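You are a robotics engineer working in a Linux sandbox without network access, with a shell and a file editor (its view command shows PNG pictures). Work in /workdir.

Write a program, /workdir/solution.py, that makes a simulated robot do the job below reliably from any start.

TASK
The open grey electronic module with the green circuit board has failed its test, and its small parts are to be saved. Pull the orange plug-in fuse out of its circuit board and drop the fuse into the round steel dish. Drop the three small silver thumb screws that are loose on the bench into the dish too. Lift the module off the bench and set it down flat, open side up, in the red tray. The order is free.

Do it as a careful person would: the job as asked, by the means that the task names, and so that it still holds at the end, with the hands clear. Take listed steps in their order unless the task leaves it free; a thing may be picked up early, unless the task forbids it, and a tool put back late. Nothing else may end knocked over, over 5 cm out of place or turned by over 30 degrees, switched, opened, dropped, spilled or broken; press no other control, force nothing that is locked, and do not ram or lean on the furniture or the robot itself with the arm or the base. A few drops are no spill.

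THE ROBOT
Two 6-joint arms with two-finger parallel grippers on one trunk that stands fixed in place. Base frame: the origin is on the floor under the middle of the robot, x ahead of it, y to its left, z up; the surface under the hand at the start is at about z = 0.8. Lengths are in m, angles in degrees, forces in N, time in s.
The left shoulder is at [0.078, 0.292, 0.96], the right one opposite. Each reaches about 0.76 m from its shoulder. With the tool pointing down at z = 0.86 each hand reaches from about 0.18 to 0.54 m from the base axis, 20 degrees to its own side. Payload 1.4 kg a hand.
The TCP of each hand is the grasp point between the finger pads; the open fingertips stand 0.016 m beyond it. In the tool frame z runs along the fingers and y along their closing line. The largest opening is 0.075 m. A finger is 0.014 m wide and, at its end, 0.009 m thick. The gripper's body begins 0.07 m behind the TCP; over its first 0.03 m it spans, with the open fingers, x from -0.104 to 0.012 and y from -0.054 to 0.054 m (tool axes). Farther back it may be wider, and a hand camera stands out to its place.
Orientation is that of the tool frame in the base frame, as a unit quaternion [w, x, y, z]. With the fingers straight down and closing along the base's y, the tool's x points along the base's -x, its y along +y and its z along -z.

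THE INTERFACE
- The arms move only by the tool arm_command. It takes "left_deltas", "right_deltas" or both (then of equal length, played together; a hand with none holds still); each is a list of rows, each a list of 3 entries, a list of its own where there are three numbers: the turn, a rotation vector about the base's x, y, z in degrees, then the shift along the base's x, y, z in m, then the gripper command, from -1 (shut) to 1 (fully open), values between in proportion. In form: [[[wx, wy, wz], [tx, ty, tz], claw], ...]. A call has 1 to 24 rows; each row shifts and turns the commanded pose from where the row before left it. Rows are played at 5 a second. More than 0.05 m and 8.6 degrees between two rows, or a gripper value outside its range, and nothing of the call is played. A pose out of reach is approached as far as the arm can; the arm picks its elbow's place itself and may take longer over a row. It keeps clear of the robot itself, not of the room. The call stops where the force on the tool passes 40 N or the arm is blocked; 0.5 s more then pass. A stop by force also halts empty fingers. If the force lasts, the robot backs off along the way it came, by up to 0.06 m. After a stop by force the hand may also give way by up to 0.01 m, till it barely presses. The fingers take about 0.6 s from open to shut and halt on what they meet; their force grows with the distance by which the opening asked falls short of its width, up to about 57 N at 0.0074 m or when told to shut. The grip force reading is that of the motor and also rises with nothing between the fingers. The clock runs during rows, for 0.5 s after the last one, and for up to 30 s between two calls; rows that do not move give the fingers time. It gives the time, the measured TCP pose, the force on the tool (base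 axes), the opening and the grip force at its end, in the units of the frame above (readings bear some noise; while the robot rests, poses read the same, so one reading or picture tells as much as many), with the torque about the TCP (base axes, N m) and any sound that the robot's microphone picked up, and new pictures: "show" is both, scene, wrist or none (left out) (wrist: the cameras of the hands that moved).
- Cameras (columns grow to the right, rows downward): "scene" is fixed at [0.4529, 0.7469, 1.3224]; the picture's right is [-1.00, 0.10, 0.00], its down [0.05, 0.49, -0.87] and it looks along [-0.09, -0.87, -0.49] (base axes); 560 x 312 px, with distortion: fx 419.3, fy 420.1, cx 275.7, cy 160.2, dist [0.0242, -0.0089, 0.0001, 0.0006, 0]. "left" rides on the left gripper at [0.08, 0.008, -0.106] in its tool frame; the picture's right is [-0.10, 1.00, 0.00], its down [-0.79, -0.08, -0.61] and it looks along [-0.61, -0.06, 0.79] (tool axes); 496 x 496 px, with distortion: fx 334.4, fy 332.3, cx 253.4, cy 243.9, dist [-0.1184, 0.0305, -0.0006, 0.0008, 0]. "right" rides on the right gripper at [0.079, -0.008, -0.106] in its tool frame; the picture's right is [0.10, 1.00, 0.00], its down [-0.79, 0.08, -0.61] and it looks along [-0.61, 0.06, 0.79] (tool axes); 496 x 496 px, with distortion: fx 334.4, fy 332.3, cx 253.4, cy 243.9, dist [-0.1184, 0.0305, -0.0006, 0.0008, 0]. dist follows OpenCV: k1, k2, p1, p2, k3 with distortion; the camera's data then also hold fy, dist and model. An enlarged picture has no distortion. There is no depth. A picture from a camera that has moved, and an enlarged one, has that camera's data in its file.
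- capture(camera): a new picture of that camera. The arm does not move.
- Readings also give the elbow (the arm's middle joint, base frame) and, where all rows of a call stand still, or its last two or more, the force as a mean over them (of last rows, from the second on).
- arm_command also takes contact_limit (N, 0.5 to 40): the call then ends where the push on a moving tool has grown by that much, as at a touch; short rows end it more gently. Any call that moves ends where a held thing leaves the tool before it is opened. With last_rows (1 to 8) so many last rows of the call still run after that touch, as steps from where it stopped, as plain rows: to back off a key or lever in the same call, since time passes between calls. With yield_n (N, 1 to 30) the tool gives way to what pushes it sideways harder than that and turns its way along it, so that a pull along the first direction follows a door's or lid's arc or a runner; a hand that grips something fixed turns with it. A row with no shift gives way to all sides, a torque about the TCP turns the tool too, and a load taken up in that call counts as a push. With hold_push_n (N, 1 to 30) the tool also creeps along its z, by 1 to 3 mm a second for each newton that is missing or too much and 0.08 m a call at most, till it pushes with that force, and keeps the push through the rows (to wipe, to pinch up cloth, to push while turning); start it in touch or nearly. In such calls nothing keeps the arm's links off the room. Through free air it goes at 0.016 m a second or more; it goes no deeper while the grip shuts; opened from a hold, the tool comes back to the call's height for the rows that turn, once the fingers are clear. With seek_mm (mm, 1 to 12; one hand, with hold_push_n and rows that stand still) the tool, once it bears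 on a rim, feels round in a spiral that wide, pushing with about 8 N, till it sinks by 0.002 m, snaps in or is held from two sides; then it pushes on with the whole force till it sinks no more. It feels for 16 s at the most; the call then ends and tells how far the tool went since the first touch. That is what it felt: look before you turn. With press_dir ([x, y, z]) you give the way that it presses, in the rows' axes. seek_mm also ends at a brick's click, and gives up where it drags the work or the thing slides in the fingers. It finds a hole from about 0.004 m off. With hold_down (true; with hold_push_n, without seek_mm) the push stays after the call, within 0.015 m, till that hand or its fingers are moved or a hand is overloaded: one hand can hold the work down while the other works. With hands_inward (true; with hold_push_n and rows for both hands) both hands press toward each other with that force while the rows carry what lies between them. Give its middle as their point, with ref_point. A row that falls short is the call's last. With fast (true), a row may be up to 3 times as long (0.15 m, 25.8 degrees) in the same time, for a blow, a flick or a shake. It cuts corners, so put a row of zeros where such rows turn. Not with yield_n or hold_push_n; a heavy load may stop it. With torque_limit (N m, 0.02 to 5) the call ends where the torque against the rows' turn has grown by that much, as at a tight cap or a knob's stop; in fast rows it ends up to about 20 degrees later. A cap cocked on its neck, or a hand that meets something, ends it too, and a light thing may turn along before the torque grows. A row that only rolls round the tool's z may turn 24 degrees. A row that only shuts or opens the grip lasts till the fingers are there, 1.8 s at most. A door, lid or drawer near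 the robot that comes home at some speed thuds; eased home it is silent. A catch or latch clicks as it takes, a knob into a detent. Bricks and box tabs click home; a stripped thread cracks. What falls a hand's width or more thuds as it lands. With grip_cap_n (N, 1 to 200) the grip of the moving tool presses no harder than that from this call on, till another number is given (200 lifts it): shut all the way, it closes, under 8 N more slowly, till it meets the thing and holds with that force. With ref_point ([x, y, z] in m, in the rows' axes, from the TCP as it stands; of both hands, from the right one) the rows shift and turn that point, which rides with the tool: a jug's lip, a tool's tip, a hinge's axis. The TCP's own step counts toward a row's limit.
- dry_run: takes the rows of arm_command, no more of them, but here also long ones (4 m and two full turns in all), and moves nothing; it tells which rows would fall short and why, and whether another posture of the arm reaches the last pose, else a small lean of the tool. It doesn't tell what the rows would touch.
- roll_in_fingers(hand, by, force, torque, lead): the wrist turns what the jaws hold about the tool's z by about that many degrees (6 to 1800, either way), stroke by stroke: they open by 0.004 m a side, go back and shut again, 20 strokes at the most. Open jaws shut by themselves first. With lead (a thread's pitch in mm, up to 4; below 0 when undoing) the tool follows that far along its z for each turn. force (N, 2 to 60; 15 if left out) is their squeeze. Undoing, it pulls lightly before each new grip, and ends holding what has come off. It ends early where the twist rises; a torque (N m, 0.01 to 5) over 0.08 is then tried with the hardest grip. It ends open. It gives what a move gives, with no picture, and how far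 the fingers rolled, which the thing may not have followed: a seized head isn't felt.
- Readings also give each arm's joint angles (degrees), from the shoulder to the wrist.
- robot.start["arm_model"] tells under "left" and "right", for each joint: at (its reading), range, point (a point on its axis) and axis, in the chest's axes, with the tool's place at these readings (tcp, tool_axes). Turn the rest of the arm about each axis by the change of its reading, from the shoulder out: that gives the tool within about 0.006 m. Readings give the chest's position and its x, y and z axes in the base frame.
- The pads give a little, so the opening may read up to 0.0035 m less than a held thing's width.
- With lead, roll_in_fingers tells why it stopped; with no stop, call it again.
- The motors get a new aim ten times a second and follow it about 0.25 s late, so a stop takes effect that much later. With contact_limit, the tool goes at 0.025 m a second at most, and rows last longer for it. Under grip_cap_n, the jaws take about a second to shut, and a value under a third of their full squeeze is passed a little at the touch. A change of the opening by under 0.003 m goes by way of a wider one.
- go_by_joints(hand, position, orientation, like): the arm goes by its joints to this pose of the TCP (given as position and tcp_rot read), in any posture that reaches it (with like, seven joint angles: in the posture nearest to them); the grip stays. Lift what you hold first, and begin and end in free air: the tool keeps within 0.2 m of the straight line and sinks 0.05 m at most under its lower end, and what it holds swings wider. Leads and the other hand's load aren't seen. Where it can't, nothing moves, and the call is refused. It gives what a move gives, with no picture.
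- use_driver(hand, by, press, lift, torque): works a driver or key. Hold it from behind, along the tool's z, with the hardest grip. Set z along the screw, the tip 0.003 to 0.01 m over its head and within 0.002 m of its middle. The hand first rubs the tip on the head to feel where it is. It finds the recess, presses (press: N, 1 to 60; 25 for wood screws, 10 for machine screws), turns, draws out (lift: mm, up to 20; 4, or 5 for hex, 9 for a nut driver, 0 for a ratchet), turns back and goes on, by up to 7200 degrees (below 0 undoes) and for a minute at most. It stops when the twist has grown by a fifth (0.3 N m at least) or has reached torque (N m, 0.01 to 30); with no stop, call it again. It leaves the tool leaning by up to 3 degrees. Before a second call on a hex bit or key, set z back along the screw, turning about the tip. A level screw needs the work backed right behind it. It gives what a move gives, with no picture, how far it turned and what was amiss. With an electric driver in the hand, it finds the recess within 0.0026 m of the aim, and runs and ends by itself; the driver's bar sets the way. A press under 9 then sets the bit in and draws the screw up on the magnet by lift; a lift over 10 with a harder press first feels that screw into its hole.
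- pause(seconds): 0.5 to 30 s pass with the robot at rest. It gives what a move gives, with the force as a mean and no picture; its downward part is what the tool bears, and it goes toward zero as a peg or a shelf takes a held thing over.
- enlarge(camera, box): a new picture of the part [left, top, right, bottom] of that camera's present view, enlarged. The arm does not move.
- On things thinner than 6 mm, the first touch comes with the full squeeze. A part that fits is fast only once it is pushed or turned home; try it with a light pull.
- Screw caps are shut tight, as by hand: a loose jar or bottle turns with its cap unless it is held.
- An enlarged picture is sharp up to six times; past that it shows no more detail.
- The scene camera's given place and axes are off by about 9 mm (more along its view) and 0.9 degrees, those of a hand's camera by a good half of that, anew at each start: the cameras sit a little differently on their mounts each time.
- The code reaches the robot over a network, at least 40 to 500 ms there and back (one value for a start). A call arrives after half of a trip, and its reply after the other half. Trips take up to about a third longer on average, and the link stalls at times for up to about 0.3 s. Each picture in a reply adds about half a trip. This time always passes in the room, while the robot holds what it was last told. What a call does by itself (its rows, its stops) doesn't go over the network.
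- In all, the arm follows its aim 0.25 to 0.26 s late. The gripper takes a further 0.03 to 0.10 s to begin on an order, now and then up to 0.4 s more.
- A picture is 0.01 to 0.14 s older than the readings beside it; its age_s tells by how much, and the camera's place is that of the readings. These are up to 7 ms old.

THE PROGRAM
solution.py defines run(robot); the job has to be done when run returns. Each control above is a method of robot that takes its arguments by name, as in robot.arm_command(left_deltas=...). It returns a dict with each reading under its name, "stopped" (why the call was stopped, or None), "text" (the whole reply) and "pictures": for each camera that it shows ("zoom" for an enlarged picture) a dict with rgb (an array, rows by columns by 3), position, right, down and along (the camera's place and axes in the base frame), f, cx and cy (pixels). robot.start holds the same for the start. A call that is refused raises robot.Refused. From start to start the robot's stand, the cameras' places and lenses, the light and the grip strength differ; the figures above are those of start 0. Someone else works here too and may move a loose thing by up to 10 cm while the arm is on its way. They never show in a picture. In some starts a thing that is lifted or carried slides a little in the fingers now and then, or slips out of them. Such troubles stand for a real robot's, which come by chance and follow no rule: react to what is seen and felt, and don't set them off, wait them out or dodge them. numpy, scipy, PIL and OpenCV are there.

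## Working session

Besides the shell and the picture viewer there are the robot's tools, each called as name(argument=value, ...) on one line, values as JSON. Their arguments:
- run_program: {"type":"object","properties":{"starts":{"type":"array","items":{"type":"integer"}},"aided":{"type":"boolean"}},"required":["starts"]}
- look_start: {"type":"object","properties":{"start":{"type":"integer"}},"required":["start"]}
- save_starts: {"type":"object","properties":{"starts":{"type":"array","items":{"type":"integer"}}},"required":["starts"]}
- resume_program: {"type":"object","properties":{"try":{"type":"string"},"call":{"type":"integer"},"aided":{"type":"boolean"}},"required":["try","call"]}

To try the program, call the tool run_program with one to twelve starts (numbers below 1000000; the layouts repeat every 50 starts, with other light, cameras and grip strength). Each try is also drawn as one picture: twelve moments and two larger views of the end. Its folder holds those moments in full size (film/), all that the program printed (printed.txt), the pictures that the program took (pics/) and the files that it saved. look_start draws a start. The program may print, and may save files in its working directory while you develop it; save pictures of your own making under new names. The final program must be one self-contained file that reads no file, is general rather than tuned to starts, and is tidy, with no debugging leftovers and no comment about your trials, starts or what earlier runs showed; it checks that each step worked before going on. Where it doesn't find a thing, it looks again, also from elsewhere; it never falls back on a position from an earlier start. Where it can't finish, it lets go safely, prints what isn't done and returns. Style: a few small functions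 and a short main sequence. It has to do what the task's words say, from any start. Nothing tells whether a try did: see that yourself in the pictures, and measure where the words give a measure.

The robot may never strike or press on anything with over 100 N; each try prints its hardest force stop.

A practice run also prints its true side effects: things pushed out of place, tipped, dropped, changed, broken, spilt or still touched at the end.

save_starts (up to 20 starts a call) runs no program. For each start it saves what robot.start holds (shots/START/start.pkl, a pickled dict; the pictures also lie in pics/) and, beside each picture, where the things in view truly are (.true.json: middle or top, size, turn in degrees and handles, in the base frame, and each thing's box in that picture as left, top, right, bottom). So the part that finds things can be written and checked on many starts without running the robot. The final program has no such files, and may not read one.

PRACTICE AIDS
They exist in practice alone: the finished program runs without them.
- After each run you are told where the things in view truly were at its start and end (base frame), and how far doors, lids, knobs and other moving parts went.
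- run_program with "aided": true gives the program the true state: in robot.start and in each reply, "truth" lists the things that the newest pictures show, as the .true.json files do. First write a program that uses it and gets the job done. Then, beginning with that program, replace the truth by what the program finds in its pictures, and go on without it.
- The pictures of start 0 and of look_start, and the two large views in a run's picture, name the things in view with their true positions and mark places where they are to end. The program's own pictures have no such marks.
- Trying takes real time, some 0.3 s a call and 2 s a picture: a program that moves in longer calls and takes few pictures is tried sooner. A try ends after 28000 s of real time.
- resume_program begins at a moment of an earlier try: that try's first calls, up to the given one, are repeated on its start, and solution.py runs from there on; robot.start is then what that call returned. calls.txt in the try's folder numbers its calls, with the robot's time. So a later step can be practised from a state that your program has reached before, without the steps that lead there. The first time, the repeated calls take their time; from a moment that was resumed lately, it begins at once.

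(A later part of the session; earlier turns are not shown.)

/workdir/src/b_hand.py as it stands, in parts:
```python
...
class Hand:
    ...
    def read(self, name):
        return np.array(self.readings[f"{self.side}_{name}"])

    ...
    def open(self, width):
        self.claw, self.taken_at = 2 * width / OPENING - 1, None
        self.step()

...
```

View /workdir/tmp/a.png

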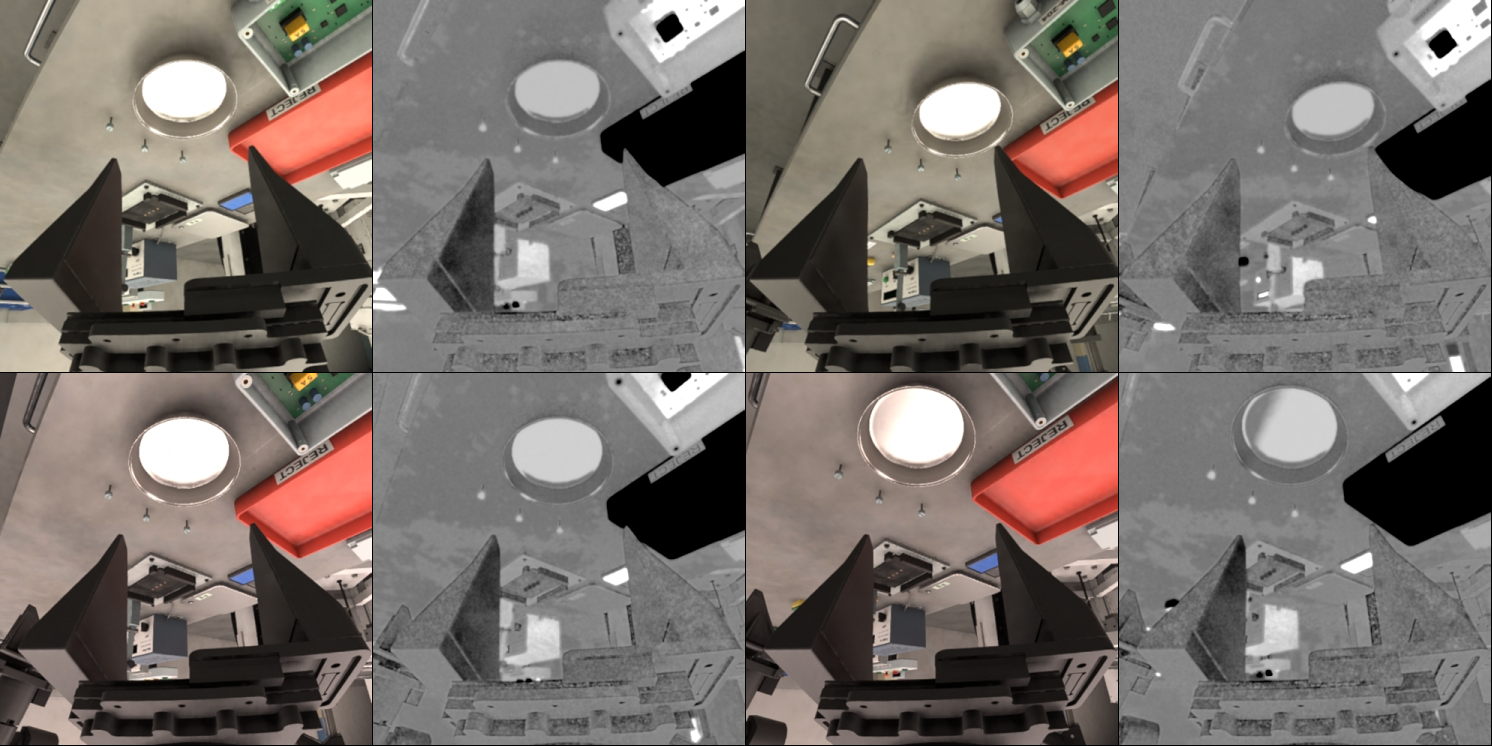

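```bash
cd /workdir && cat src/a_see.py
```

```text
"""Save the fuse and the thumb screws of a failed module in the dish, and put the module in the red tray."""

import itertools
from typing import NamedTuple

import cv2
import numpy as np
from scipy.ndimage import label, maximum_filter
from scipy.optimize import least_squares
from scipy.signal import fftconvolve
from scipy.spatial.transform import Rotation

UP = np.array([0.0, 0.0, 1.0])
BENCH = 0.8
CLEAR_HEIGHT = BENCH + 0.115
OPENING = 0.075
JOINT_STIFFNESS = np.array([80, 80, 80, 80, 10, 10, 10])

MODULE_HEIGHT, MODULE_WEIGHT = 0.06, 3.5
SIDE_WALL = 0.0885
INSERTS = np.array([[-0.057, -0.082, 0], [-0.057, 0.082, 0], [0.057, 0.082, 0], [0.057, -0.082, 0]])
FUSE_SEAT = np.array([-0.004, -0.04, -0.0255])
DISH_RADIUS, DISH_RIM = 0.0745, BENCH + 0.042
TRAY_HALF, TRAY_RIM, TRAY_FLOOR = np.array([0.1175, 0.135]), BENCH + 0.04, BENCH + 0.003
HEAD_WIDTH, HEAD_STANDING, HEAD_LYING = 0.012, BENCH + 0.0225, BENCH + 0.006


class Pose(NamedTuple):
    pos: np.ndarray
    axes: np.ndarray

    def at(self, *local):
        return self.pos + self.axes @ local

    def local(self, point):
        return (point - self.pos) @ self.axes


def turn(vector):
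    return Rotation.from_rotvec(vector, degrees=True).as_matrix()


def turn_between(a, b):
    return Rotation.from_matrix(b @ a.T).as_rotvec(degrees=True)


def upright(axes):
    """The smallest turn that makes the z of these axes vertical."""
    return Rotation.align_vectors([UP], [axes[:, 2]])[0].as_matrix()


def tool_axes(yaw, lean, roll=0):
    """Fingers pointing down, then swung forward by lean, heading toward yaw."""
    return turn([0, 0, yaw]) @ turn([0, -lean, 0]) @ np.diag([-1.0, 1.0, -1.0]) @ turn([0, 0, roll])


def heading(vector):
    return np.degrees(np.arctan2(vector[1], vector[0]))


def unit(vector):
    return vector / np.linalg.norm(vector)


def flat_gap(a, b):
    return np.linalg.norm((a - b)[..., :2], axis=-1)


def camera_pose(picture):
    return Pose(np.array(picture["position"]), np.array([picture[name] for name in ("right", "down", "along")]).T)


class View:
    """A white-balanced picture with its camera's lens and pose."""

    def __init__(self, picture, pose=None):
        self.pos, self.axes = pose or camera_pose(picture)
        self.focal = np.array([picture["f"], picture.get("fy", picture["f"])])
        self.middle = np.array([picture["cx"], picture["cy"]])
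        self.dist = np.array(picture.get("dist", np.zeros(5)), float)
        rgb = picture["rgb"].astype(np.float32)
        level = rgb.mean(2, keepdims=True)
        plain = (level[..., 0] > 50) & (level[..., 0] < 220) & (np.ptp(rgb, axis=2) < 0.3 * level[..., 0])
        self.rgb = rgb / np.median((rgb / (level + 1))[plain], 0) if plain.any() else rgb
        self.grey = self.rgb.mean(2)
        self.red, self.green, self.blue = cv2.split(cv2.GaussianBlur(self.rgb, (0, 0), 0.8) + 8)
        self.tint = np.log((self.green + self.blue) / (2 * self.red))

    def project(self, points):
        local = (np.asarray(points) - self.pos) @ self.axes
        x, y = np.moveaxis(local[..., :2] / np.maximum(local[..., 2:], 1e-3), -1, 0)
        k1, k2, p1, p2, k3 = self.dist
        r2 = np.minimum(x * x + y * y, 2.0)
        gain = 1 + r2 * (k1 + r2 * (k2 + r2 * k3))
        bent = [x * gain + 2 * p1 * x * y + p2 * (r2 + 2 * x * x), y * gain + 2 * p2 * x * y + p1 * (r2 + 2 * y * y)]
        return np.stack(bent, -1) * self.focal + self.middle

    def rays(self, pixels):
        bent = (np.asarray(pixels, float) - self.middle) / self.focal
        straight = cv2.undistortPoints(bent.reshape(-1, 1, 2), np.eye(3), self.dist)[:, 0]
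        rays = np.c_[straight, np.ones(len(straight))] @ self.axes.T
        return rays / np.linalg.norm(rays, axis=1, keepdims=True)

    def at_height(self, pixels, z):
        rays = self.rays(pixels)
        return self.pos + rays * (z - self.pos[2]) / np.minimum(rays[:, 2:], -1e-3)

    def shows(self, pixels, margin=0):
        return np.all((pixels >= margin) & (pixels < np.array(self.grey.shape[::-1]) - margin), axis=-1)

    def flatten(self, image, centre, half, step, axes=np.eye(3)):
        """Resample an image on a square grid in a plane; gives the samples, their points and their pixels."""
        ticks = step * np.arange(-round(half / step), round(half / step) + 1)
        points = centre + ticks[:, None, None] * axes[:, 0] + ticks[None, :, None] * axes[:, 1]
        pixels = self.project(points).astype(np.float32)
        return cv2.remap(image, pixels, None, cv2.INTER_LINEAR, borderMode=cv2.BORDER_REPLICATE), points, pixels

    def blobs(self, mask, z):
        """Patches of a mask that lie on the work area at height z, largest first: (place, width, pixels)."""
        count, labels, stats, centres = cv2.connectedComponentsWithStats(mask.astype(np.uint8))
        found = []
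        for index, place in enumerate(self.at_height(centres[1:], z) if count > 1 else [], 1):
            area = stats[index, cv2.CC_STAT_AREA]
            if area >= 12 and 0.15 < place[0] < 0.9 and -0.5 < place[1] < 0.45:
                width = np.sqrt(4 * area / np.pi) * np.linalg.norm(place - self.pos) / self.focal[0]
                found.append((place, width, np.argwhere(labels == index)[:, ::-1]))
        return sorted(found, key=lambda blob: -blob[1])


def radii(half, step):
    count = round(half / step)
    return np.hypot(*np.mgrid[-count:count + 1, -count:count + 1]) * step


def find_board(view):
    """Roughly the middle of the green circuit board, or None."""
    green = (view.green > 1.3 * view.red) & (view.green > 1.1 * view.blue)
    boards = [place for place, width, _ in view.blobs(green, BENCH + 0.025) if width > 0.04]
    return boards[0] if boards else None


def insert_pixels(view, near):
    """Dark holes in plain grey bosses around a place, clearest first: the inserts in the corners of the module's rim."""
    step = 0.0005
    flat, _, pixels = view.flatten(view.rgb, near, 0.16, step)
    grey, radius = flat.mean(2), radii(0.004, step)
    pattern = cv2.GaussianBlur(np.clip((radius - 0.0016) / 0.0008, 0, 1).astype(np.float32), (0, 0), 1.0)
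    score = np.pad(cv2.matchTemplate(grey, pattern, cv2.TM_CCOEFF_NORMED), len(pattern) // 2)
    ring = (radius > 0.003) & (radius < 0.0042)
    boss, colour = (cv2.filter2D(image, -1, ring / ring.sum()) for image in (grey, np.ptp(flat, axis=2)))
    plain = (boss > 70) & (colour < 0.2 * boss) & (cv2.erode(grey, ring.astype(np.uint8)) > 0.62 * boss)
    good = plain & (score == maximum_filter(score, 15)) & (score > 0.72) & (cv2.blur(grey, (3, 3)) < 0.8 * boss)
    return pixels[good][np.argsort(-score[good])[:8]]


def fit_module(view, pairs, guess, leeway):
    """The misfit and the pose of the rim with these (insert, pixel) pairs.

    The leeway is how far the guess may be off, in mm along and in degrees about x, y and z."""
    inserts, pixels = (np.array(column) for column in zip(*pairs))

    def pose(x):
        return Pose(guess.pos + x[:3] / 1000, turn(x[3:]) @ guess.axes)

    def errors(x):
        pos, axes = pose(x)
        return np.r_[((view.project(pos + inserts @ axes.T) - pixels) / view.focal).ravel() / 0.0015, x / leeway]

    fit = least_squares(errors, np.zeros(6), method="lm")
    return 2 * fit.cost, pose(fit.x)


def pair_inserts(view, pixels, guess):
    """Each insert of a guessed pose with the clearest spot near it."""
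    near = np.linalg.norm((view.project(guess.pos + INSERTS @ guess.axes.T)[:, None] - pixels) / view.focal, axis=2) < 0.1
    return [(insert, pixels[row.argmax()]) for insert, row in zip(INSERTS, near) if row.any()]


def find_module(view, near, within, least=3, tilt=5.0):
    """The pose of the middle of the module's rim, from at least so many inserts, or None."""
    pixels = insert_pixels(view, near)
    points = view.at_height(pixels, near[2]) if len(pixels) else []
    fits = []
    for (a, b), (i, j) in itertools.product(itertools.permutations(points, 2), ((0, 1), (1, 2), (0, 2), (1, 3))):
        seen, model = b - a, INSERTS[j] - INSERTS[i]
        axes = turn([0, 0, heading(seen) - heading(model)])
        guess = Pose((a + b) / 2 - axes @ (INSERTS[i] + INSERTS[j]) / 2, axes @ turn([0, 0, 180 * (axes[0, 0] < 0)]))
        pairs = pair_inserts(view, pixels, guess)
        if abs(np.linalg.norm(seen) / np.linalg.norm(model) - 1) < 0.2 and flat_gap(guess.pos, near) < within and len(pairs) >= least:
            misfit, pose = fit_module(view, pairs, guess, [50, 50, 15, tilt, tilt, 15])
            fits += [(-len(pairs), misfit, pose)] * int(misfit < 20)
    return min(fits, key=lambda fit: fit[:2])[2] if fits else None


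def track_module(view, module, least=2, loose=False):
    """The module's pose in a new picture if it is about where it was, else None. Stray spots are left out."""
    pairs = pair_inserts(view, insert_pixels(view, module.pos), module)
    for count in range(len(pairs), least - 1, -1):
        leeway = [12, 12, 10, 3, 3, 3] if loose and count > 2 else [10, 10, 3, 1, 1, 1]
        fits = [fit_module(view, some, module, leeway) for some in itertools.combinations(pairs, count)]
        misfit, pose = min(fits, key=lambda fit: fit[0])
        note('   track', count, round(misfit, 1), pose.pos, turn_between(np.eye(3), pose.axes).round(1))
        if misfit < 16:
            return pose
    return None


def find_fuse(view, z):
    """The middle of the fuse's orange body, taken to be at height z, or None."""
    orange = (view.red > 1.07 * view.green) & (view.red < 1.7 * view.green) & (view.green > 1.35 * view.blue)
    fuses = [place for place, width, _ in view.blobs(orange, z) if 0.01 < width < 0.04]
    return fuses[0] if fuses else None


def find_dish(view):
    """The middle of the dish's rim: the grey place that most edges curve around at its radius, or None."""
    step = 0.002
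    ahead = view.at_height([[view.middle[0], 0.4 * view.middle[1]]], DISH_RIM)[0]
    flat, points, pixels = view.flatten(np.dstack([np.log(view.grey + 20), view.tint]), ahead, 0.28, step)
    usable = view.shows(pixels, 2) & (flat_gap(points, view.pos) < 2.4 * (view.pos[2] - DISH_RIM))
    slope = np.stack(np.gradient(cv2.GaussianBlur(flat[..., 0], (0, 0), 0.6)), -1) @ [1, 1j]
    edges = usable * abs(slope) ** 2 / (abs(slope) ** 2 + 0.02 ** 2)
    spokes = np.moveaxis(np.mgrid[-44:45, -44:45], 0, -1) @ [step, step * 1j]
    disc = abs(spokes) < 0.8 * DISH_RADIUS
    grey = fftconvolve(usable & (abs(flat[..., 1]) < 0.07), disc / disc.sum(), "same") > 0.6
    fits = []
    for radius in DISH_RADIUS * np.linspace(0.9, 1.08, 7):
        ring = np.exp(-((abs(spokes) - radius) / 0.0016) ** 2)
        waves = [fftconvolve(edges * np.exp(k * np.angle(slope)), ring * np.exp(-k * np.angle(spokes)), "same") for k in (2j, 4j)]
        score = grey * np.mean(waves, 0).real / ring.sum()
        fits.append((score.max(), radius, points.reshape(-1, 3)[score.argmax()]))
    score, radius, place = max(fits, key=lambda fit: fit[0])
    find_dish.score = score, radius, place
    return place if score > 0.4 else None


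def find_tray(view):
    """The pose of the middle of the tray's floor, from its two sides that face the camera, or None."""
    red = (view.red > 1.6 * view.green) & (view.red > 1.6 * view.blue) & (view.green < 1.35 * view.blue)
    patches = view.blobs(cv2.morphologyEx(red.astype(np.uint8), cv2.MORPH_OPEN, np.ones((2, 2))), TRAY_RIM)
    if not patches or patches[0][1] < 0.08:
        return None
    pixels = np.vstack([patch[2] for patch in patches if flat_gap(patch[0], patches[0][0]) < 0.25])
    outline = cv2.convexHull(pixels.astype(np.int32))[:, 0]
    angles = np.radians(np.arange(-45, 45, 0.5) + 90 * np.arange(4)[:, None])
    normals = np.stack([np.cos(angles), np.sin(angles)], -1)
    extents = np.min([(normals @ view.at_height(outline, z)[:, :2].T).max(-1) for z in (BENCH, TRAY_RIM)], 0)
    best = extents.sum(0).argmin()
    axes, high, low = turn([0, 0, np.degrees(angles[0, best])]), extents[:2, best], -extents[2:, best]
    find_tray.size = high - low
    if np.any(abs((high - low) / (2 * TRAY_HALF) - 0.95) > 0.15):
        return None
    middle = np.where((view.pos @ axes)[:2] < (high + low) / 2, low + TRAY_HALF, high - TRAY_HALF)
    return Pose(axes @ np.r_[middle, TRAY_FLOOR], axes)


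def find_screws(view):
    """Roughly where the screws' heads are: small bluish spots amid plain grey."""
    screws = []
    for place, width, pixels in view.blobs(view.tint > 0.075, HEAD_STANDING):
        if 0.007 < width < 0.02 and np.ptp(pixels, axis=0).max() ** 2 < 2.5 * len(pixels):
            around = abs(radii(0.018, 0.001) - 0.015) < 0.003
            tint, grey = (view.flatten(image, place, 0.018, 0.001, facing(view, place))[0][around] for image in (view.tint, view.grey))
            if np.mean(abs(tint) < 0.06) > 0.7 and np.median(grey) > 45:
                screws.append(place)
    return screws


def facing(view, point):
    """Axes of a plane square to the line of sight, the second one level."""
    ray = unit(point - view.pos)
    side = unit(np.cross(ray, UP))
    return np.c_[np.cross(side, ray), side, ray]


def measure_screw(view, near):
    """From a close picture: the middle of a screw's head, ranged by its width, and the way its shank points."""
    step = 0.0002
    flat, points, _ = view.flatten(np.dstack([view.tint, view.grey]), near, 0.03, step, facing(view, near))
    radius = radii(0.03, step)
    inside, around = (np.median(flat[zone], 0) for zone in (radius < 0.004, abs(radius - 0.012) < 0.002))
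    head = cv2.morphologyEx((flat[..., 0] > (inside[0] + around[0]) / 2).astype(np.uint8), cv2.MORPH_CLOSE, np.ones((11, 11)))
    head = part_at_middle(cv2.morphologyEx(head, cv2.MORPH_OPEN, cv2.getStructuringElement(cv2.MORPH_ELLIPSE, (29, 29))))
    if inside[0] - around[0] < 0.05 or not head.any():
        return None
    middle = points[head].mean(0)
    whole = points[part_at_middle(cv2.dilate(head.astype(np.uint8), np.ones((9, 9))) | (flat[..., 1] < 0.72 * around[1]))]
    end = whole[np.linalg.norm(whole - middle, axis=1).argmax()]
    along = unit(end - middle)
    width = np.sum(abs((points[head] - middle) @ along) < 0.002) * step ** 2 / 0.004
    middle = view.pos + (middle - view.pos) * HEAD_WIDTH / width
    note('   screw', middle, 'w', round(width * 1000, 2), 'len', np.linalg.norm(end - points[head].mean(0)).round(4))
    return middle, view.at_height([view.project(end)], middle[2] - 0.0045)[0] - middle


def part_at_middle(mask):
    labels = label(mask)[0]
    return (labels == labels[len(labels) // 2, len(labels) // 2]) & (labels > 0)


def find_fingertip(image, guess):
    """The top of the dark finger that rises from below toward the guessed pixel."""
    left, top = np.round(guess).astype(int) - 28
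    window = cv2.GaussianBlur(image, (0, 0), 0.6)[top:top + 68, left:left + 57]
    dark = window < np.percentile(window[-10:], 12) * 1.25 + 14
    labels = label(cv2.morphologyEx(dark.astype(np.uint8), cv2.MORPH_OPEN, np.ones((2, 2))))[0]
    rows, cols = np.nonzero(labels == np.bincount(labels[-1], labels[-1] > 0).argmax())
    return np.array([cols[rows <= rows.min() + 1].mean() + left, rows.min() - 1.0 + top])
```

```bash
cd /workdir && cat src/b_hand.py
```

```text
class Setback(Exception):
    """A step did not work out and has to be begun afresh."""


def require(condition, trouble):
    if not condition:
        raise Setback(trouble)


def found(thing, name):
    require(thing is not None, f"{name} is not to be seen")
    return thing


class Hand:
    """One arm with its gripper and camera. Poses are the readings, put right by what the camera has shown."""

    def __init__(self, robot, side, readings):
        self.robot, self.side, self.readings = robot, side, readings
        self.model = robot.start["arm_model"][side]
        self.shoulder = np.array(self.model["point"][0])
        self.twist, self.rise, self.mount = np.eye(3), 0.0, np.zeros(3)
        self.claw, self.taken_at, self.heard, self.strain, self.levelled = 1.0, None, "", np.zeros((2, 3)), False
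        self.first_view, self.first_pose = View(robot.start["pictures"][side]), self.pose
        self.brightest = self.first_view.rgb.max(2)

    def read(self, name):
        return np.array(self.readings[f"{self.side}_{name}"])

    def frames(self):
        """The tool's axes as read, and as they would be without the last joint's roll."""
        axes = Rotation.from_quat(self.read("tcp_rot"), scalar_first=True).as_matrix()
        roll = self.read("joint angles")[-1] * np.dot(self.model["axis"][-1], self.model["tool_axes"][2])
        return axes, axes @ turn([0, 0, -roll])

    @property
    def pose(self):
        axes, unrolled = self.frames()
        return Pose(self.read("position") + UP * self.rise, unrolled @ self.twist @ unrolled.T @ axes)

    def view(self, picture):
        given, (pos, axes) = camera_pose(picture), self.pose
        fix = axes @ self.frames()[0].T
        return View(picture, Pose(pos + fix @ (given.pos - self.read("position")) + axes @ self.mount, fix @ given.axes))

    def look(self):
        view = self.view(self.robot.capture(camera=self.side)["pictures"][self.side])
        if not self.levelled:
            self.brightest = np.maximum(self.brightest, view.rgb.max(2))
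        return view

    def zoom(self, view, point, half):
        """An enlarged picture of what the present view shows within half of a point."""
        pixel, span = view.project(point), half * view.focal / np.linalg.norm(point - view.pos)
        require(view.shows(pixel), "the thing to look at is out of view")
        box = np.clip([pixel - span, pixel + span], 0, np.array(view.grey.shape[::-1]) - 1)
        return self.view(self.robot.enlarge(camera=self.side, box=box.round().astype(int).ravel().tolist())["pictures"]["zoom"])

    def find_mount(self):
        """The open fingertips, dark in every picture so far, tell where the camera really sits."""
        view = self.first_view
        tips = np.array([self.first_pose.at(0.0045, way * (OPENING / 2 + 0.0016), 0.016) for way in (-1, 1)])
        rays = view.rays([find_fingertip(self.brightest, guess) for guess in view.project(tips)])
        across = np.eye(3) - rays[:, :, None] * rays[:, None, :]
        pos = np.linalg.solve(across.sum(0), np.einsum("kij,kj->i", across, tips))
        sound = np.linalg.norm(across[0] @ (tips[0] - pos)) < 0.001 and np.linalg.norm(pos - view.pos) < 0.025
        note('   mount', self.side, (pos - view.pos) @ self.first_pose.axes * 1000, np.linalg.norm(across[0] @ (tips[0] - pos)) * 1000)
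        if sound:
            self.mount = (pos - view.pos) @ self.first_pose.axes
        return sound

    def level(self, module):
        """The module, flat on the bench, tells how the hand's tilt and height differ from the readings."""
        fix, pos, unrolled = upright(module.axes), self.pose.pos, self.frames()[1]
        self.twist = unrolled.T @ fix @ unrolled @ self.twist
        self.rise += BENCH + MODULE_HEIGHT - (pos + fix @ (module.pos - pos))[2]
        self.levelled = True
        note('   level', self.side, turn_between(np.eye(3), self.twist), self.rise)

    def step(self, shift=np.zeros(3), spin=np.zeros(3), pace=0.03):
        """Shift and turn the commanded pose, and let the arm settle."""
        count = int(np.clip(np.ceil(max(np.linalg.norm(shift) / pace, np.linalg.norm(spin) / 7)), 1, 22))
        rows = [[(spin / count).tolist(), (shift / count).tolist(), self.claw]] * count + [[[0] * 3, [0] * 3, self.claw]] * 2
        reply = self.robot.arm_command(**{f"{self.side}_deltas": rows})
        self.readings.update(reply)
        self.heard += reply.get("heard") or ""
        if reply["stopped"]:
            self.strain[:] = 0
            raise Setback(f"the {self.side} arm {reply['stopped']}")

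    def move(self, pos, axes=None, within=0.012, pace=0.03):
        """Go to a pose and make up for what the soft joints leave, but never by so much as to shove or press."""
        axes = self.pose.axes if axes is None else axes
        self.step(pos - self.pose.pos, turn_between(self.pose.axes, axes), pace)
        idle = np.zeros(3)
        for _ in range(6):
            miss = pos - self.pose.pos
            if np.linalg.norm(miss) < within or max(-idle[2], np.linalg.norm(idle[:2])) > 0.024:
                break
            self.step(miss, turn_between(self.pose.axes, axes), pace)
            idle += pos - self.pose.pos
        if np.linalg.norm(pos - self.pose.pos) > within and idle[2] < -0.012:
            self.step(-0.7 * idle, pace=pace)
        require(np.linalg.norm(pos - self.pose.pos) < within + 0.012, f"the {self.side} hand did not get to its place")

    def travel(self, pos, axes, within=0.012, pace=0.03):
        """Go to a pose by a way that leads over the things on the bench."""
        if flat_gap(pos, self.pose.pos) > 0.025:
            self.lift_clear(pace)
            if pos[2] < CLEAR_HEIGHT:
                self.move(np.r_[pos[:2], CLEAR_HEIGHT], axes, pace=pace)
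        self.move(pos, axes, within, pace)

    def lift_clear(self, pace=0.03):
        if self.pose.pos[2] < CLEAR_HEIGHT - 0.012:
            self.move(np.r_[self.pose.pos[:2], CLEAR_HEIGHT], pace=pace)

    def park(self):
        spot = np.array([0.28, 1.15 * self.shoulder[1], 1.0])
        if np.linalg.norm(spot - self.pose.pos) > 0.04:
            self.travel(spot, tool_axes(0, 15), within=0.03)

    def bearing(self, point):
        return heading(point - self.shoulder)

    def lean_for(self, point):
        """How far the fingers have to swing forward to work at a point."""
        return np.interp(flat_gap(point, self.shoulder), [0.465, 0.655], [12, 54])

    def survey(self, point, yaw=None):
        """Look from high up, with a point in the part of the picture that the fingers leave free."""
        yaw = self.bearing(point) if yaw is None else yaw
        lean = np.interp(flat_gap(point, self.shoulder), [0.35, 0.78], [14, 38])
        axes, height = tool_axes(yaw, lean), 1.0 + 0.0022 * lean
        camera = axes @ self.first_pose.local(self.first_view.pos)
        ahead = (height + camera[2] - point[2]) * np.tan(np.radians([lean + 2, lean + 29])).mean()
        pos = point - camera - turn([0, 0, yaw]) @ [ahead, 0, 0]
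        self.travel(np.r_[pos[:2], height], axes, within=0.03)
        return self.look()

    def open(self, width):
        self.claw, self.taken_at = 2 * width / OPENING - 1, None
        self.step()

    def take(self, least, most, name):
        self.claw, self.taken_at, self.heard = -1.0, self.pose, ""
        self.step()
        require(least < self.read("opening") < most, f"the fingers did not shut on {name}")

    def holds(self):
        return self.taken_at is not None and self.read("opening") > 0.0012

    def chain(self, angles):
        """How the tool is turned and shifted from the model's at these joint angles, and each joint's line."""
        rot, off, lines = np.eye(3), np.zeros(3), []
        for at, point, axis, angle in zip(self.model["at"], np.array(self.model["point"]), np.array(self.model["axis"]), angles):
            lines.append((rot @ point + off, rot @ axis))
            spin = turn(axis * (angle - at))
            off, rot = off + rot @ (point - spin @ point), rot @ spin
        return rot @ self.model["tcp"] + off, rot, lines

    def exert(self, force, lever=np.zeros(3)):
        """Strain the soft joints so that they exert a further force, without the tool wandering."""
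        angles = self.read("joint angles")
        tcp, rot, lines = self.chain(angles)
        torques = np.array([np.cross(axis, tcp + lever - point) @ force for point, axis in lines])
        bent_tcp, bent_rot, _ = self.chain(angles + np.degrees(torques / JOINT_STIFFNESS))
        strain = np.array([bent_tcp - tcp, turn_between(rot, bent_rot)])
        self.strain += strain
        self.step(*strain, pace=0.008)

    def relax(self):
        strain, self.strain = self.strain, np.zeros((2, 3))
        if strain.any():
            self.step(*-strain, pace=0.008)
```

```bash
cd /workdir && cat src/c_job.py; cat dev/rec.py; cat tmp/data.py; cat tmp/n.sh; ls runs
```

```text
class Job:
    """The two hands, and where things were last seen."""

    def __init__(self, robot):
        readings = dict(robot.start)
        self.left, self.right = self.hands = Hand(robot, "left", readings), Hand(robot, "right", readings)
        self.places = {}
        self.screws_dropped = 0

    def search(self, hand, name, finder, height, yaw=None):
        """Look where a thing was last seen and then all over the work area, until it is seen from a good place."""
        known = [self.places[name]] if name in self.places else []
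        for aim in known + [np.r_[spot, height] for spot in SEARCH_SPOTS[name]]:
            for _ in range(3):
                view = hand.survey(aim, yaw)
                place = finder(view)
                note('   search', hand.side, name, aim, place)
                if place is None:
                    break
                self.places[name] = np.r_[place[:2], height]
                if flat_gap(place, aim) < 0.04:
                    return view, self.places[name]
                aim = self.places[name]
        raise Setback(f"the {name} is not to be seen")

    def survey_dish(self, hand):
        return self.search(hand, "dish", find_dish, DISH_RIM)

    def survey_module(self, hand, least=3):
        view, near = self.search(hand, "module", find_board, BENCH + MODULE_HEIGHT, 0 if hand is self.left else None)
        module = found(find_module(hand.zoom(view, near, 0.15), near, 0.08, least), "the module's rim")
        self.places["module"] = module.pos
        note('   module', hand.side, module.pos, turn_between(np.eye(3), module.axes))
        return module


SEARCH_SPOTS = {
    "module": [(0.44, 0.17), (0.44, 0.03), (0.36, 0.26), (0.58, 0.15), (0.36, -0.05)],
    "dish": [(0.43, -0.04), (0.4, 0.08), (0.42, -0.16), (0.56, -0.04), (0.32, -0.04)],
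    "tray": [(0.68, 0.07), (0.62, 0.2), (0.66, -0.06), (0.55, 0.07)],
}


def get_bearings(job):
    """Set each hand's readings right by its own fingertips and by the module."""
    for hand, other in (job.hands[::-1], job.hands):
        if not hand.levelled:
            other.park()
            job.survey_dish(hand)
            job.survey_module(hand)
            require(hand.find_mount(), f"the {hand.side} fingertips are not to be seen")
            hand.level(job.survey_module(hand, least=4))


def close_in(hand, module, goal, height, least=2, loose=False):
    """Go to a height over a pose that is given in the module's axes, and find the module anew from there."""
    hand.travel(module.at(*goal.pos) + UP * height, module.axes @ goal.axes, within=0.004 + height / 10)
    return found(track_module(hand.look(), module, least, loose), "the module")


def hold_module_down(hand, module):
    """Lay the shut fingers across the rim beside the fuse and press lightly."""
    axes = tool_axes(60, 54, 90)
    goal = Pose(np.array([-0.032, 0.012 - SIDE_WALL, 0]) - 0.016 * axes[:, 2], axes)
    hand.open(OPENING)
    module = close_in(hand, module, Pose(goal.pos, tool_axes(60, 45, 90)), 0.075, loose=True)
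    hand.open(0)
    module = close_in(hand, module, goal, 0.04)
    hand.move(module.at(*goal.pos) + UP * 0.005, within=0.005, pace=0.008)
    hand.exert(-UP * 6)
    off = module.local(hand.pose.pos) - goal.pos
    note('   hold', off * 1000, truth('electronic module'))
    require(abs(off).max() < 0.01 and off[2] > -0.006, "the holding hand missed the module's rim")


def pull_fuse(hand, module):
    axes = tool_axes(0, hand.lean_for(module.pos))
    goal = Pose(FUSE_SEAT + UP * 0.0085 - axes @ [-0.004, 0, 0.004], axes)
    hand.open(0.033)
    for height, least in ((0.06, 2), (0.028, 1)):
        module = close_in(hand, module, goal, height, least)
    fuse = found(find_fuse(hand.look(), module.at(*FUSE_SEAT)[2]), "the fuse")
    note('   fuse', (module.local(fuse) - FUSE_SEAT) * 1000)
    require(flat_gap(fuse, module.at(*FUSE_SEAT)) < 0.008, "the fuse is not in its holder")
    hand.move(module.at(*goal.pos), within=0.0025, pace=0.01)
    hand.take(0.017, 0.025, "the fuse")
    start, axes = hand.pose
    for _ in range(10):
        if "pop" not in hand.heard and hand.pose.pos[2] < start[2] + 0.012:
            hand.exert(UP * 2)
    if "pop" not in hand.heard:
        require(hand.pose.pos[2] > start[2] + 0.012, "the fuse does not come out")
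        seen = found(track_module(hand.look(), module, least=1), "the module")
        require(np.linalg.norm(seen.pos - module.pos) < 0.004, "the module comes up with the fuse")
    hand.strain[:] = 0
    hand.move(start + UP * 0.06, axes, pace=0.012)


def drop_in_dish(job, hand):
    """Carry what the hand holds to the dish, make sure that it is still there, and let go just over its floor."""
    for _ in range(4):
        aim = job.places["dish"]
        axes = tool_axes(hand.bearing(aim), max(hand.lean_for(aim), 18))
        hand.travel(aim + UP * 0.08 - unit((aim - hand.shoulder) * [1, 1, 0]) * 0.03, axes, pace=0.02)
        dish = find_dish(hand.look())
        note('   dish', aim, dish, find_dish.score[:2])
        if dish is not None and flat_gap(dish, aim) < 0.03:
            hand.travel(dish + UP * 0.018, axes, within=0.009, pace=0.02)
            require(hand.holds(), "the part slipped out on the way")
            job.places["dish"] = dish
            hand.open(0.036)
            hand.lift_clear()
            return
        job.survey_dish(hand)
    raise Setback("the dish does not stay in its place")


def save_fuse(job):
    left, right = job.hands
    hold_module_down(right, job.survey_module(right))
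    pull_fuse(left, job.survey_module(left))
    note('   after', truth('electronic module'), truth('plug-in fuse'))
    right.relax()
    right.move(right.pose.at(0, 0, -0.06), pace=0.015)
    right.park()
    drop_in_dish(job, left)
    view, dish = job.survey_dish(left)
    require(flat_gap(found(find_fuse(view, BENCH + 0.01), "the fuse"), dish) < DISH_RADIUS, "the fuse missed the dish")


def grip_module(hand, module, lean):
    """Take the module by its left wall, a little on the near side of the middle, and lift it; gives its pose."""
    goal = Pose(np.array([-0.018, SIDE_WALL, -0.014]), tool_axes(0, lean))
    hand.open(0.032)
    module = close_in(hand, module, goal, 0.075, loose=True)
    hand.move(module.at(*goal.pos), within=0.004, pace=0.01)
    hand.take(0.0015, 0.008, "the module's wall")
    hand.exert(UP * MODULE_WEIGHT, module.pos - hand.pose.pos)
    return steer_module(hand, module, Pose(np.r_[module.pos[:2], BENCH + MODULE_HEIGHT + 0.07], upright(module.axes) @ module.axes))


def steer_module(hand, module, goal, within=0.01):
    """Move the hand so that the module in it goes from the pose it was seen in toward a goal; gives the pose reached."""
    before = hand.pose
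    fix = goal.axes @ module.axes.T
    hand.move(goal.pos + fix @ (before.pos - module.pos), fix @ before.axes, within, pace=0.012)
    note('   steered', truth('electronic module'))
    return Pose(hand.pose.at(*before.local(module.pos)), hand.pose.axes @ before.axes.T @ module.axes)


def watch_tray(hand, module):
    """The tray and the module over it as the free hand sees them; the module as expected where it is hidden."""
    view = hand.look()
    tray = found(find_tray(view), "the tray")
    close = hand.zoom(view, module.pos, 0.15)
    module = track_module(close, module, loose=True) or find_module(close, module.pos, 0.05, tilt=15) or module
    note('   watch tray', tray.pos, turn_between(np.eye(3), tray.axes)[2].round(1), find_tray.size, 'module', tray.local(module.pos), turn_between(tray.axes, module.axes).round(1), truth('electronic module'))
    return tray, module


def stow_module(job):
    left, right = job.hands
    view, _ = job.search(right, "tray", lambda view: getattr(find_tray(view), "pos", None), TRAY_RIM + 0.025)
    tray = find_tray(view)
    module = grip_module(left, job.survey_module(left), left.lean_for(tray.at(-0.018, SIDE_WALL, 0)))
    for height in (0.07, 0.05, 0.015):
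        tray, module = watch_tray(right, steer_module(left, module, Pose(tray.at(0, 0, MODULE_HEIGHT + height), tray.axes)))
    left.step(UP * (TRAY_FLOOR + MODULE_HEIGHT - module.pos[2] - 0.003), pace=0.005)
    left.relax()
    note('   down', truth('electronic module'))
    left.open(0.025)
    note('   open', truth('electronic module'))
    left.move(left.pose.pos + [-0.01, 0, 0.06], pace=0.015)
    left.park()
    job.places["module"] = watch_tray(right, Pose(tray.at(0, 0, MODULE_HEIGHT), tray.axes))[1].pos


def look_at_screw(hand, near, within):
    view = hand.look()
    screws = [screw for screw in find_screws(view) if flat_gap(screw, near) < within]
    require(screws, "the screw is no longer in its place")
    near = min(screws, key=lambda screw: flat_gap(screw, near))
    return found(measure_screw(hand.zoom(view, near, 0.035), near), "the screw")


def pick_screw(hand, screw):
    axes = tool_axes(hand.bearing(screw), hand.lean_for(screw))
    reach = -axes @ [-0.003, 0, 0.004]
    hand.open(0.032)
    for height, within in ((0.09, 0.04), (0.035, 0.015)):
        hand.travel(screw + reach + UP * height, axes, within=0.003 if height < 0.05 else 0.012)
        screw, shank = look_at_screw(hand, screw, within)
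    hand.move(screw + reach, within=0.002, pace=0.01)
    note('   off', hand.pose.local(screw) * 1000); hand.look()
    hand.take(0.002, 0.03, "the screw")
    hand.look()


def save_screws(job):
    hand = job.right
    for _ in range(6):
        dish = job.survey_dish(hand)[1]
        loose = []
        for shift in ([0.03, -0.13, -0.02], [-0.03, -0.13, -0.02]):
            loose = loose or [screw for screw in find_screws(hand.survey(dish + shift)) if DISH_RADIUS < flat_gap(screw, dish) < 0.3 and flat_gap(screw, job.places["module"]) > 0.13]
        note('   loose', loose)
        if not loose:
            break
        pick_screw(hand, min(loose, key=lambda screw: flat_gap(screw, hand.shoulder)))
        drop_in_dish(job, hand)
        job.screws_dropped += 1
    require(job.screws_dropped >= 3, "a screw is not to be seen")


def let_go(hand):
    """Put back what the hand still holds, and clear the bench."""
    for release in (
        lambda: hand.holds() and hand.travel(*hand.taken_at, pace=0.012),
        hand.relax,
        lambda: hand.taken_at is not None and hand.open(0.032),
        hand.park,
    ):
        try:
            release()
        except Setback as trouble:
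            print("letting go:", trouble)


def attempt(step, job, tries=4):
    for _ in range(tries):
        try:
            step(job)
            return True
        except Setback as trouble:
            print(f"{step.__name__}: {trouble}"[:110]); note('SETBACK', trouble)
        finally:
            for hand in job.hands:
                let_go(hand)
    return False


def run(robot):
    job = Job(robot)
    for step in (get_bearings, save_fuse, stow_module, save_screws):
        note('==', step.__name__)
        if not attempt(step, job, 3):
            print("not done:", step.__name__)

# ---- dev only ----
import pickle as _pickle, traceback as _tb
np.set_printoptions(precision=4, suppress=True, linewidth=220)
_NOTES = open('notes.txt', 'w'); _LOG = []
def note(*a):
    print(*a, file=_NOTES); _NOTES.flush()
def _r(v, n=1): return np.round(np.array(v, float), n).tolist()
class _Rec:
    def __init__(s, robot): s._r = robot; s.start = robot.start; s.Refused = robot.Refused; _LOG.append(('start', {}, robot.start)); s.truth = robot.start.get('truth'); s.n = 0
    def __getattr__(s, name):
        f = getattr(s._r, name)
        def call(**kw):
            r = f(**kw); _LOG.append((name, kw, r)); s.n += 1
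            if r.get('truth'): s.truth = r['truth']
            line = f"  #{s.n} {name}"
            for h in ('left', 'right'):
                if h + '_deltas' in kw and name == 'arm_command':
                    R = Rotation.from_quat(r[h + '_tcp_rot'], scalar_first=True).as_matrix()
                    line = f"  #{s.n} t={r['t']:.0f} {h[0].upper()} d={_r(np.sum([x[1] for x in kw[h+'_deltas']],0)*1000,0)} p={_r(np.array(r[h+'_position'])*1000)} rv={_r(turn_between(tool_axes(0,0),R))} F={r[h+'_wrist_force']} M={r[h+'_moment']} op={r[h+'_opening']*1000:.1f} gf={r[h+'_gripper_force']:.0f}"
            if name in ('capture', 'enlarge'): line += ' ' + kw['camera']
            r_ = r
            known = ('taken', 'stops so far', 'stopped', 'text', 't', 'truth', 'pictures', 'chest position', 'chest axes')
            extra = {k: v for k, v in r.items() if k not in known and not k.startswith(('left_', 'right_')) and 'joints allow' not in k}
            if r.get('stopped'): extra['stopped'] = r['stopped']
            note(line, str(extra)[:260] if extra else '')
            return r
        return call
_run = run
_REC = []
def truth(name): return [(t['centre'], t['yaw'], t['tilt']) for t in (_REC[0].truth or []) if t['name'] == name]
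def run(robot):
    _REC.append(_Rec(robot))
    try: _run(_REC[0])
    except Exception as e: note(_tb.format_exc()[-700:]); print("CRASH", repr(e)[:200])
    finally: _pickle.dump(_LOG, open('log.pkl', 'wb'))
import pickle, glob, numpy as np, cv2, sys
np.set_printoptions(precision=4, suppress=True, linewidth=200)
def pics(run):
    out=[]
    for name,kw,r in pickle.load(open(run+'/log.pkl','rb')):
        for cam,p in (r.get('pictures') or {}).items(): out.append((cam,p,r))
    return out
def start(run): return pickle.load(open(run+'/log.pkl','rb'))[0][2]
def truth(r,name): return [np.array(t['centre']) for t in r.get('truth',[]) if t['name']==name]
def mont(ims,cols,out,S=None):
    if S: ims=[cv2.resize(i,(S,int(S*i.shape[0]/i.shape[1])),interpolation=cv2.INTER_AREA if i.shape[1]>S else cv2.INTER_NEAREST) for i in ims]
    ims=[np.clip(i,0,255).astype(np.uint8) for i in ims]
    ims=[cv2.cvtColor(i,cv2.COLOR_GRAY2RGB) if i.ndim==2 else i for i in ims]
    H=max(i.shape[0] for i in ims); W=max(i.shape[1] for i in ims)
    ims=[cv2.copyMakeBorder(i,0,H-i.shape[0]+1,0,W-i.shape[1]+1,0) for i in ims]
    while len(ims)%cols: ims.append(ims[0]*0)
    cv2.imwrite(out,np.vstack([np.hstack(ims[i:i+cols]) for i in range(0,len(ims),cols)])[...,::-1])
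#!/bin/sh
# notes without the force columns
sed -E 's/ M=\[[^]]*\]//; s/np\.float64//g; s/array//g' /workdir/runs/$1/notes.txt | grep -v -E 'capture|enlarge' | cut -c1-${2:-170}
003_start0
004_start0
004_start10
004_start5
005_start6
006_start3
007_start3
008_start3
009_start0
009_start1
009_start2
009_start3
009_start4
009_start5
009_start7
009_start8
010_start0
010_start3
011_start0
011_start3
012_start0
012_start3
013_start0
013_start1
013_start3
014_start0
014_start11
014_start12
014_start13
014_start14
014_start3
015_start11
015_start12
015_start15
015_start16
015_start17
015_start3
```

```bash
cd /workdir && cat tmp/t11.py | head -60; cat mk.sh; ls tmp | head -80; ls runs/015_start15 runs/015_start15/pics | head -40; nproc
```

```text
import sys; sys.path.insert(0,'tmp')
from data import *
def note(*a): pass
exec(open('src/a_see.py').read())
ims=[]
for run in ('runs/015_start15','runs/015_start16'):
    n=0
    for k,(c,p,r) in enumerate(pics(run)):
        if c!='left' or k<3: continue
        v=View(p); find_dish(v); s=find_dish.score; print(run,k,round(s[0],2),s[2]); n+=1
        if n in (1,2): ims+=[p['rgb'],np.clip(128+v.tint*600,0,255)]
        if n>3: break
mont(ims,4,'tmp/a.png',372)
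#!/bin/sh
cd /workdir && cat src/a_see.py src/b_hand.py src/c_job.py dev/rec.py > solution.py && python -c "import ast;ast.parse(open('solution.py').read())"
a.png
b.png
cat.py
data.py
geo1.py
ins.pkl
ins.py
list.py
m1.png
m2.png
m3.png
mont.py
n.sh
prof.py
reach.py
startfit.py
t1.py
t10.py
t11.py
t2.py
t3.py
t4.py
t5.py
t6.py
t7.py
t8.py
t9.py
runs/015_start15:
calls.txt
film
film.png
log.pkl
notes.txt
pics
printed.txt
solution.py

runs/015_start15/pics:
000_left.json
000_left.png
000_right.json
000_right.png
000_scene.json
000_scene.png
003_right.json
003_right.png
006_right.json
006_right.png
008_right.json
008_right.png
010_right.json
010_right.png
011_zoom.json
011_zoom.png
014_right.json
014_right.png
015_zoom.json
015_zoom.png
019_left.json
019_left.png
021_left.json
021_left.png
023_left.json
023_left.png
026_left.json
026_left.png
028_left.json
2
```

```bash
cd /workdir && python - <<'E'
import re
s=open('src/a_see.py').read()
s=s.replace('''        self.rgb = rgb / np.median((rgb / (level + 1))[plain], 0) if plain.any() else rgb
''','''        balanced = rgb / np.median((rgb / (level + 1))[plain], 0) if plain.any() else rgb
        self.rgb = np.where(rgb > 245, balanced.max(2, keepdims=True), balanced)
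''')
open('src/a_see.py','w').write(s)
E
python tmp/t11.py
```

```text
runs/015_start15 10 0.71 [ 0.4855 -0.0662  0.842 ]
runs/015_start15 11 0.72 [ 0.4887 -0.0607  0.842 ]
runs/015_start15 12 0.7 [ 0.4973 -0.0611  0.842 ]
runs/015_start15 13 0.73 [ 0.4808 -0.0591  0.842 ]
runs/015_start16 10 0.77 [ 0.3743 -0.0364  0.842 ]
runs/015_start16 11 0.74 [ 0.378  -0.0335  0.842 ]
runs/015_start16 12 0.71 [ 0.3737 -0.0314  0.842 ]
runs/015_start16 13 0.79 [ 0.3753 -0.0367  0.842 ]
```

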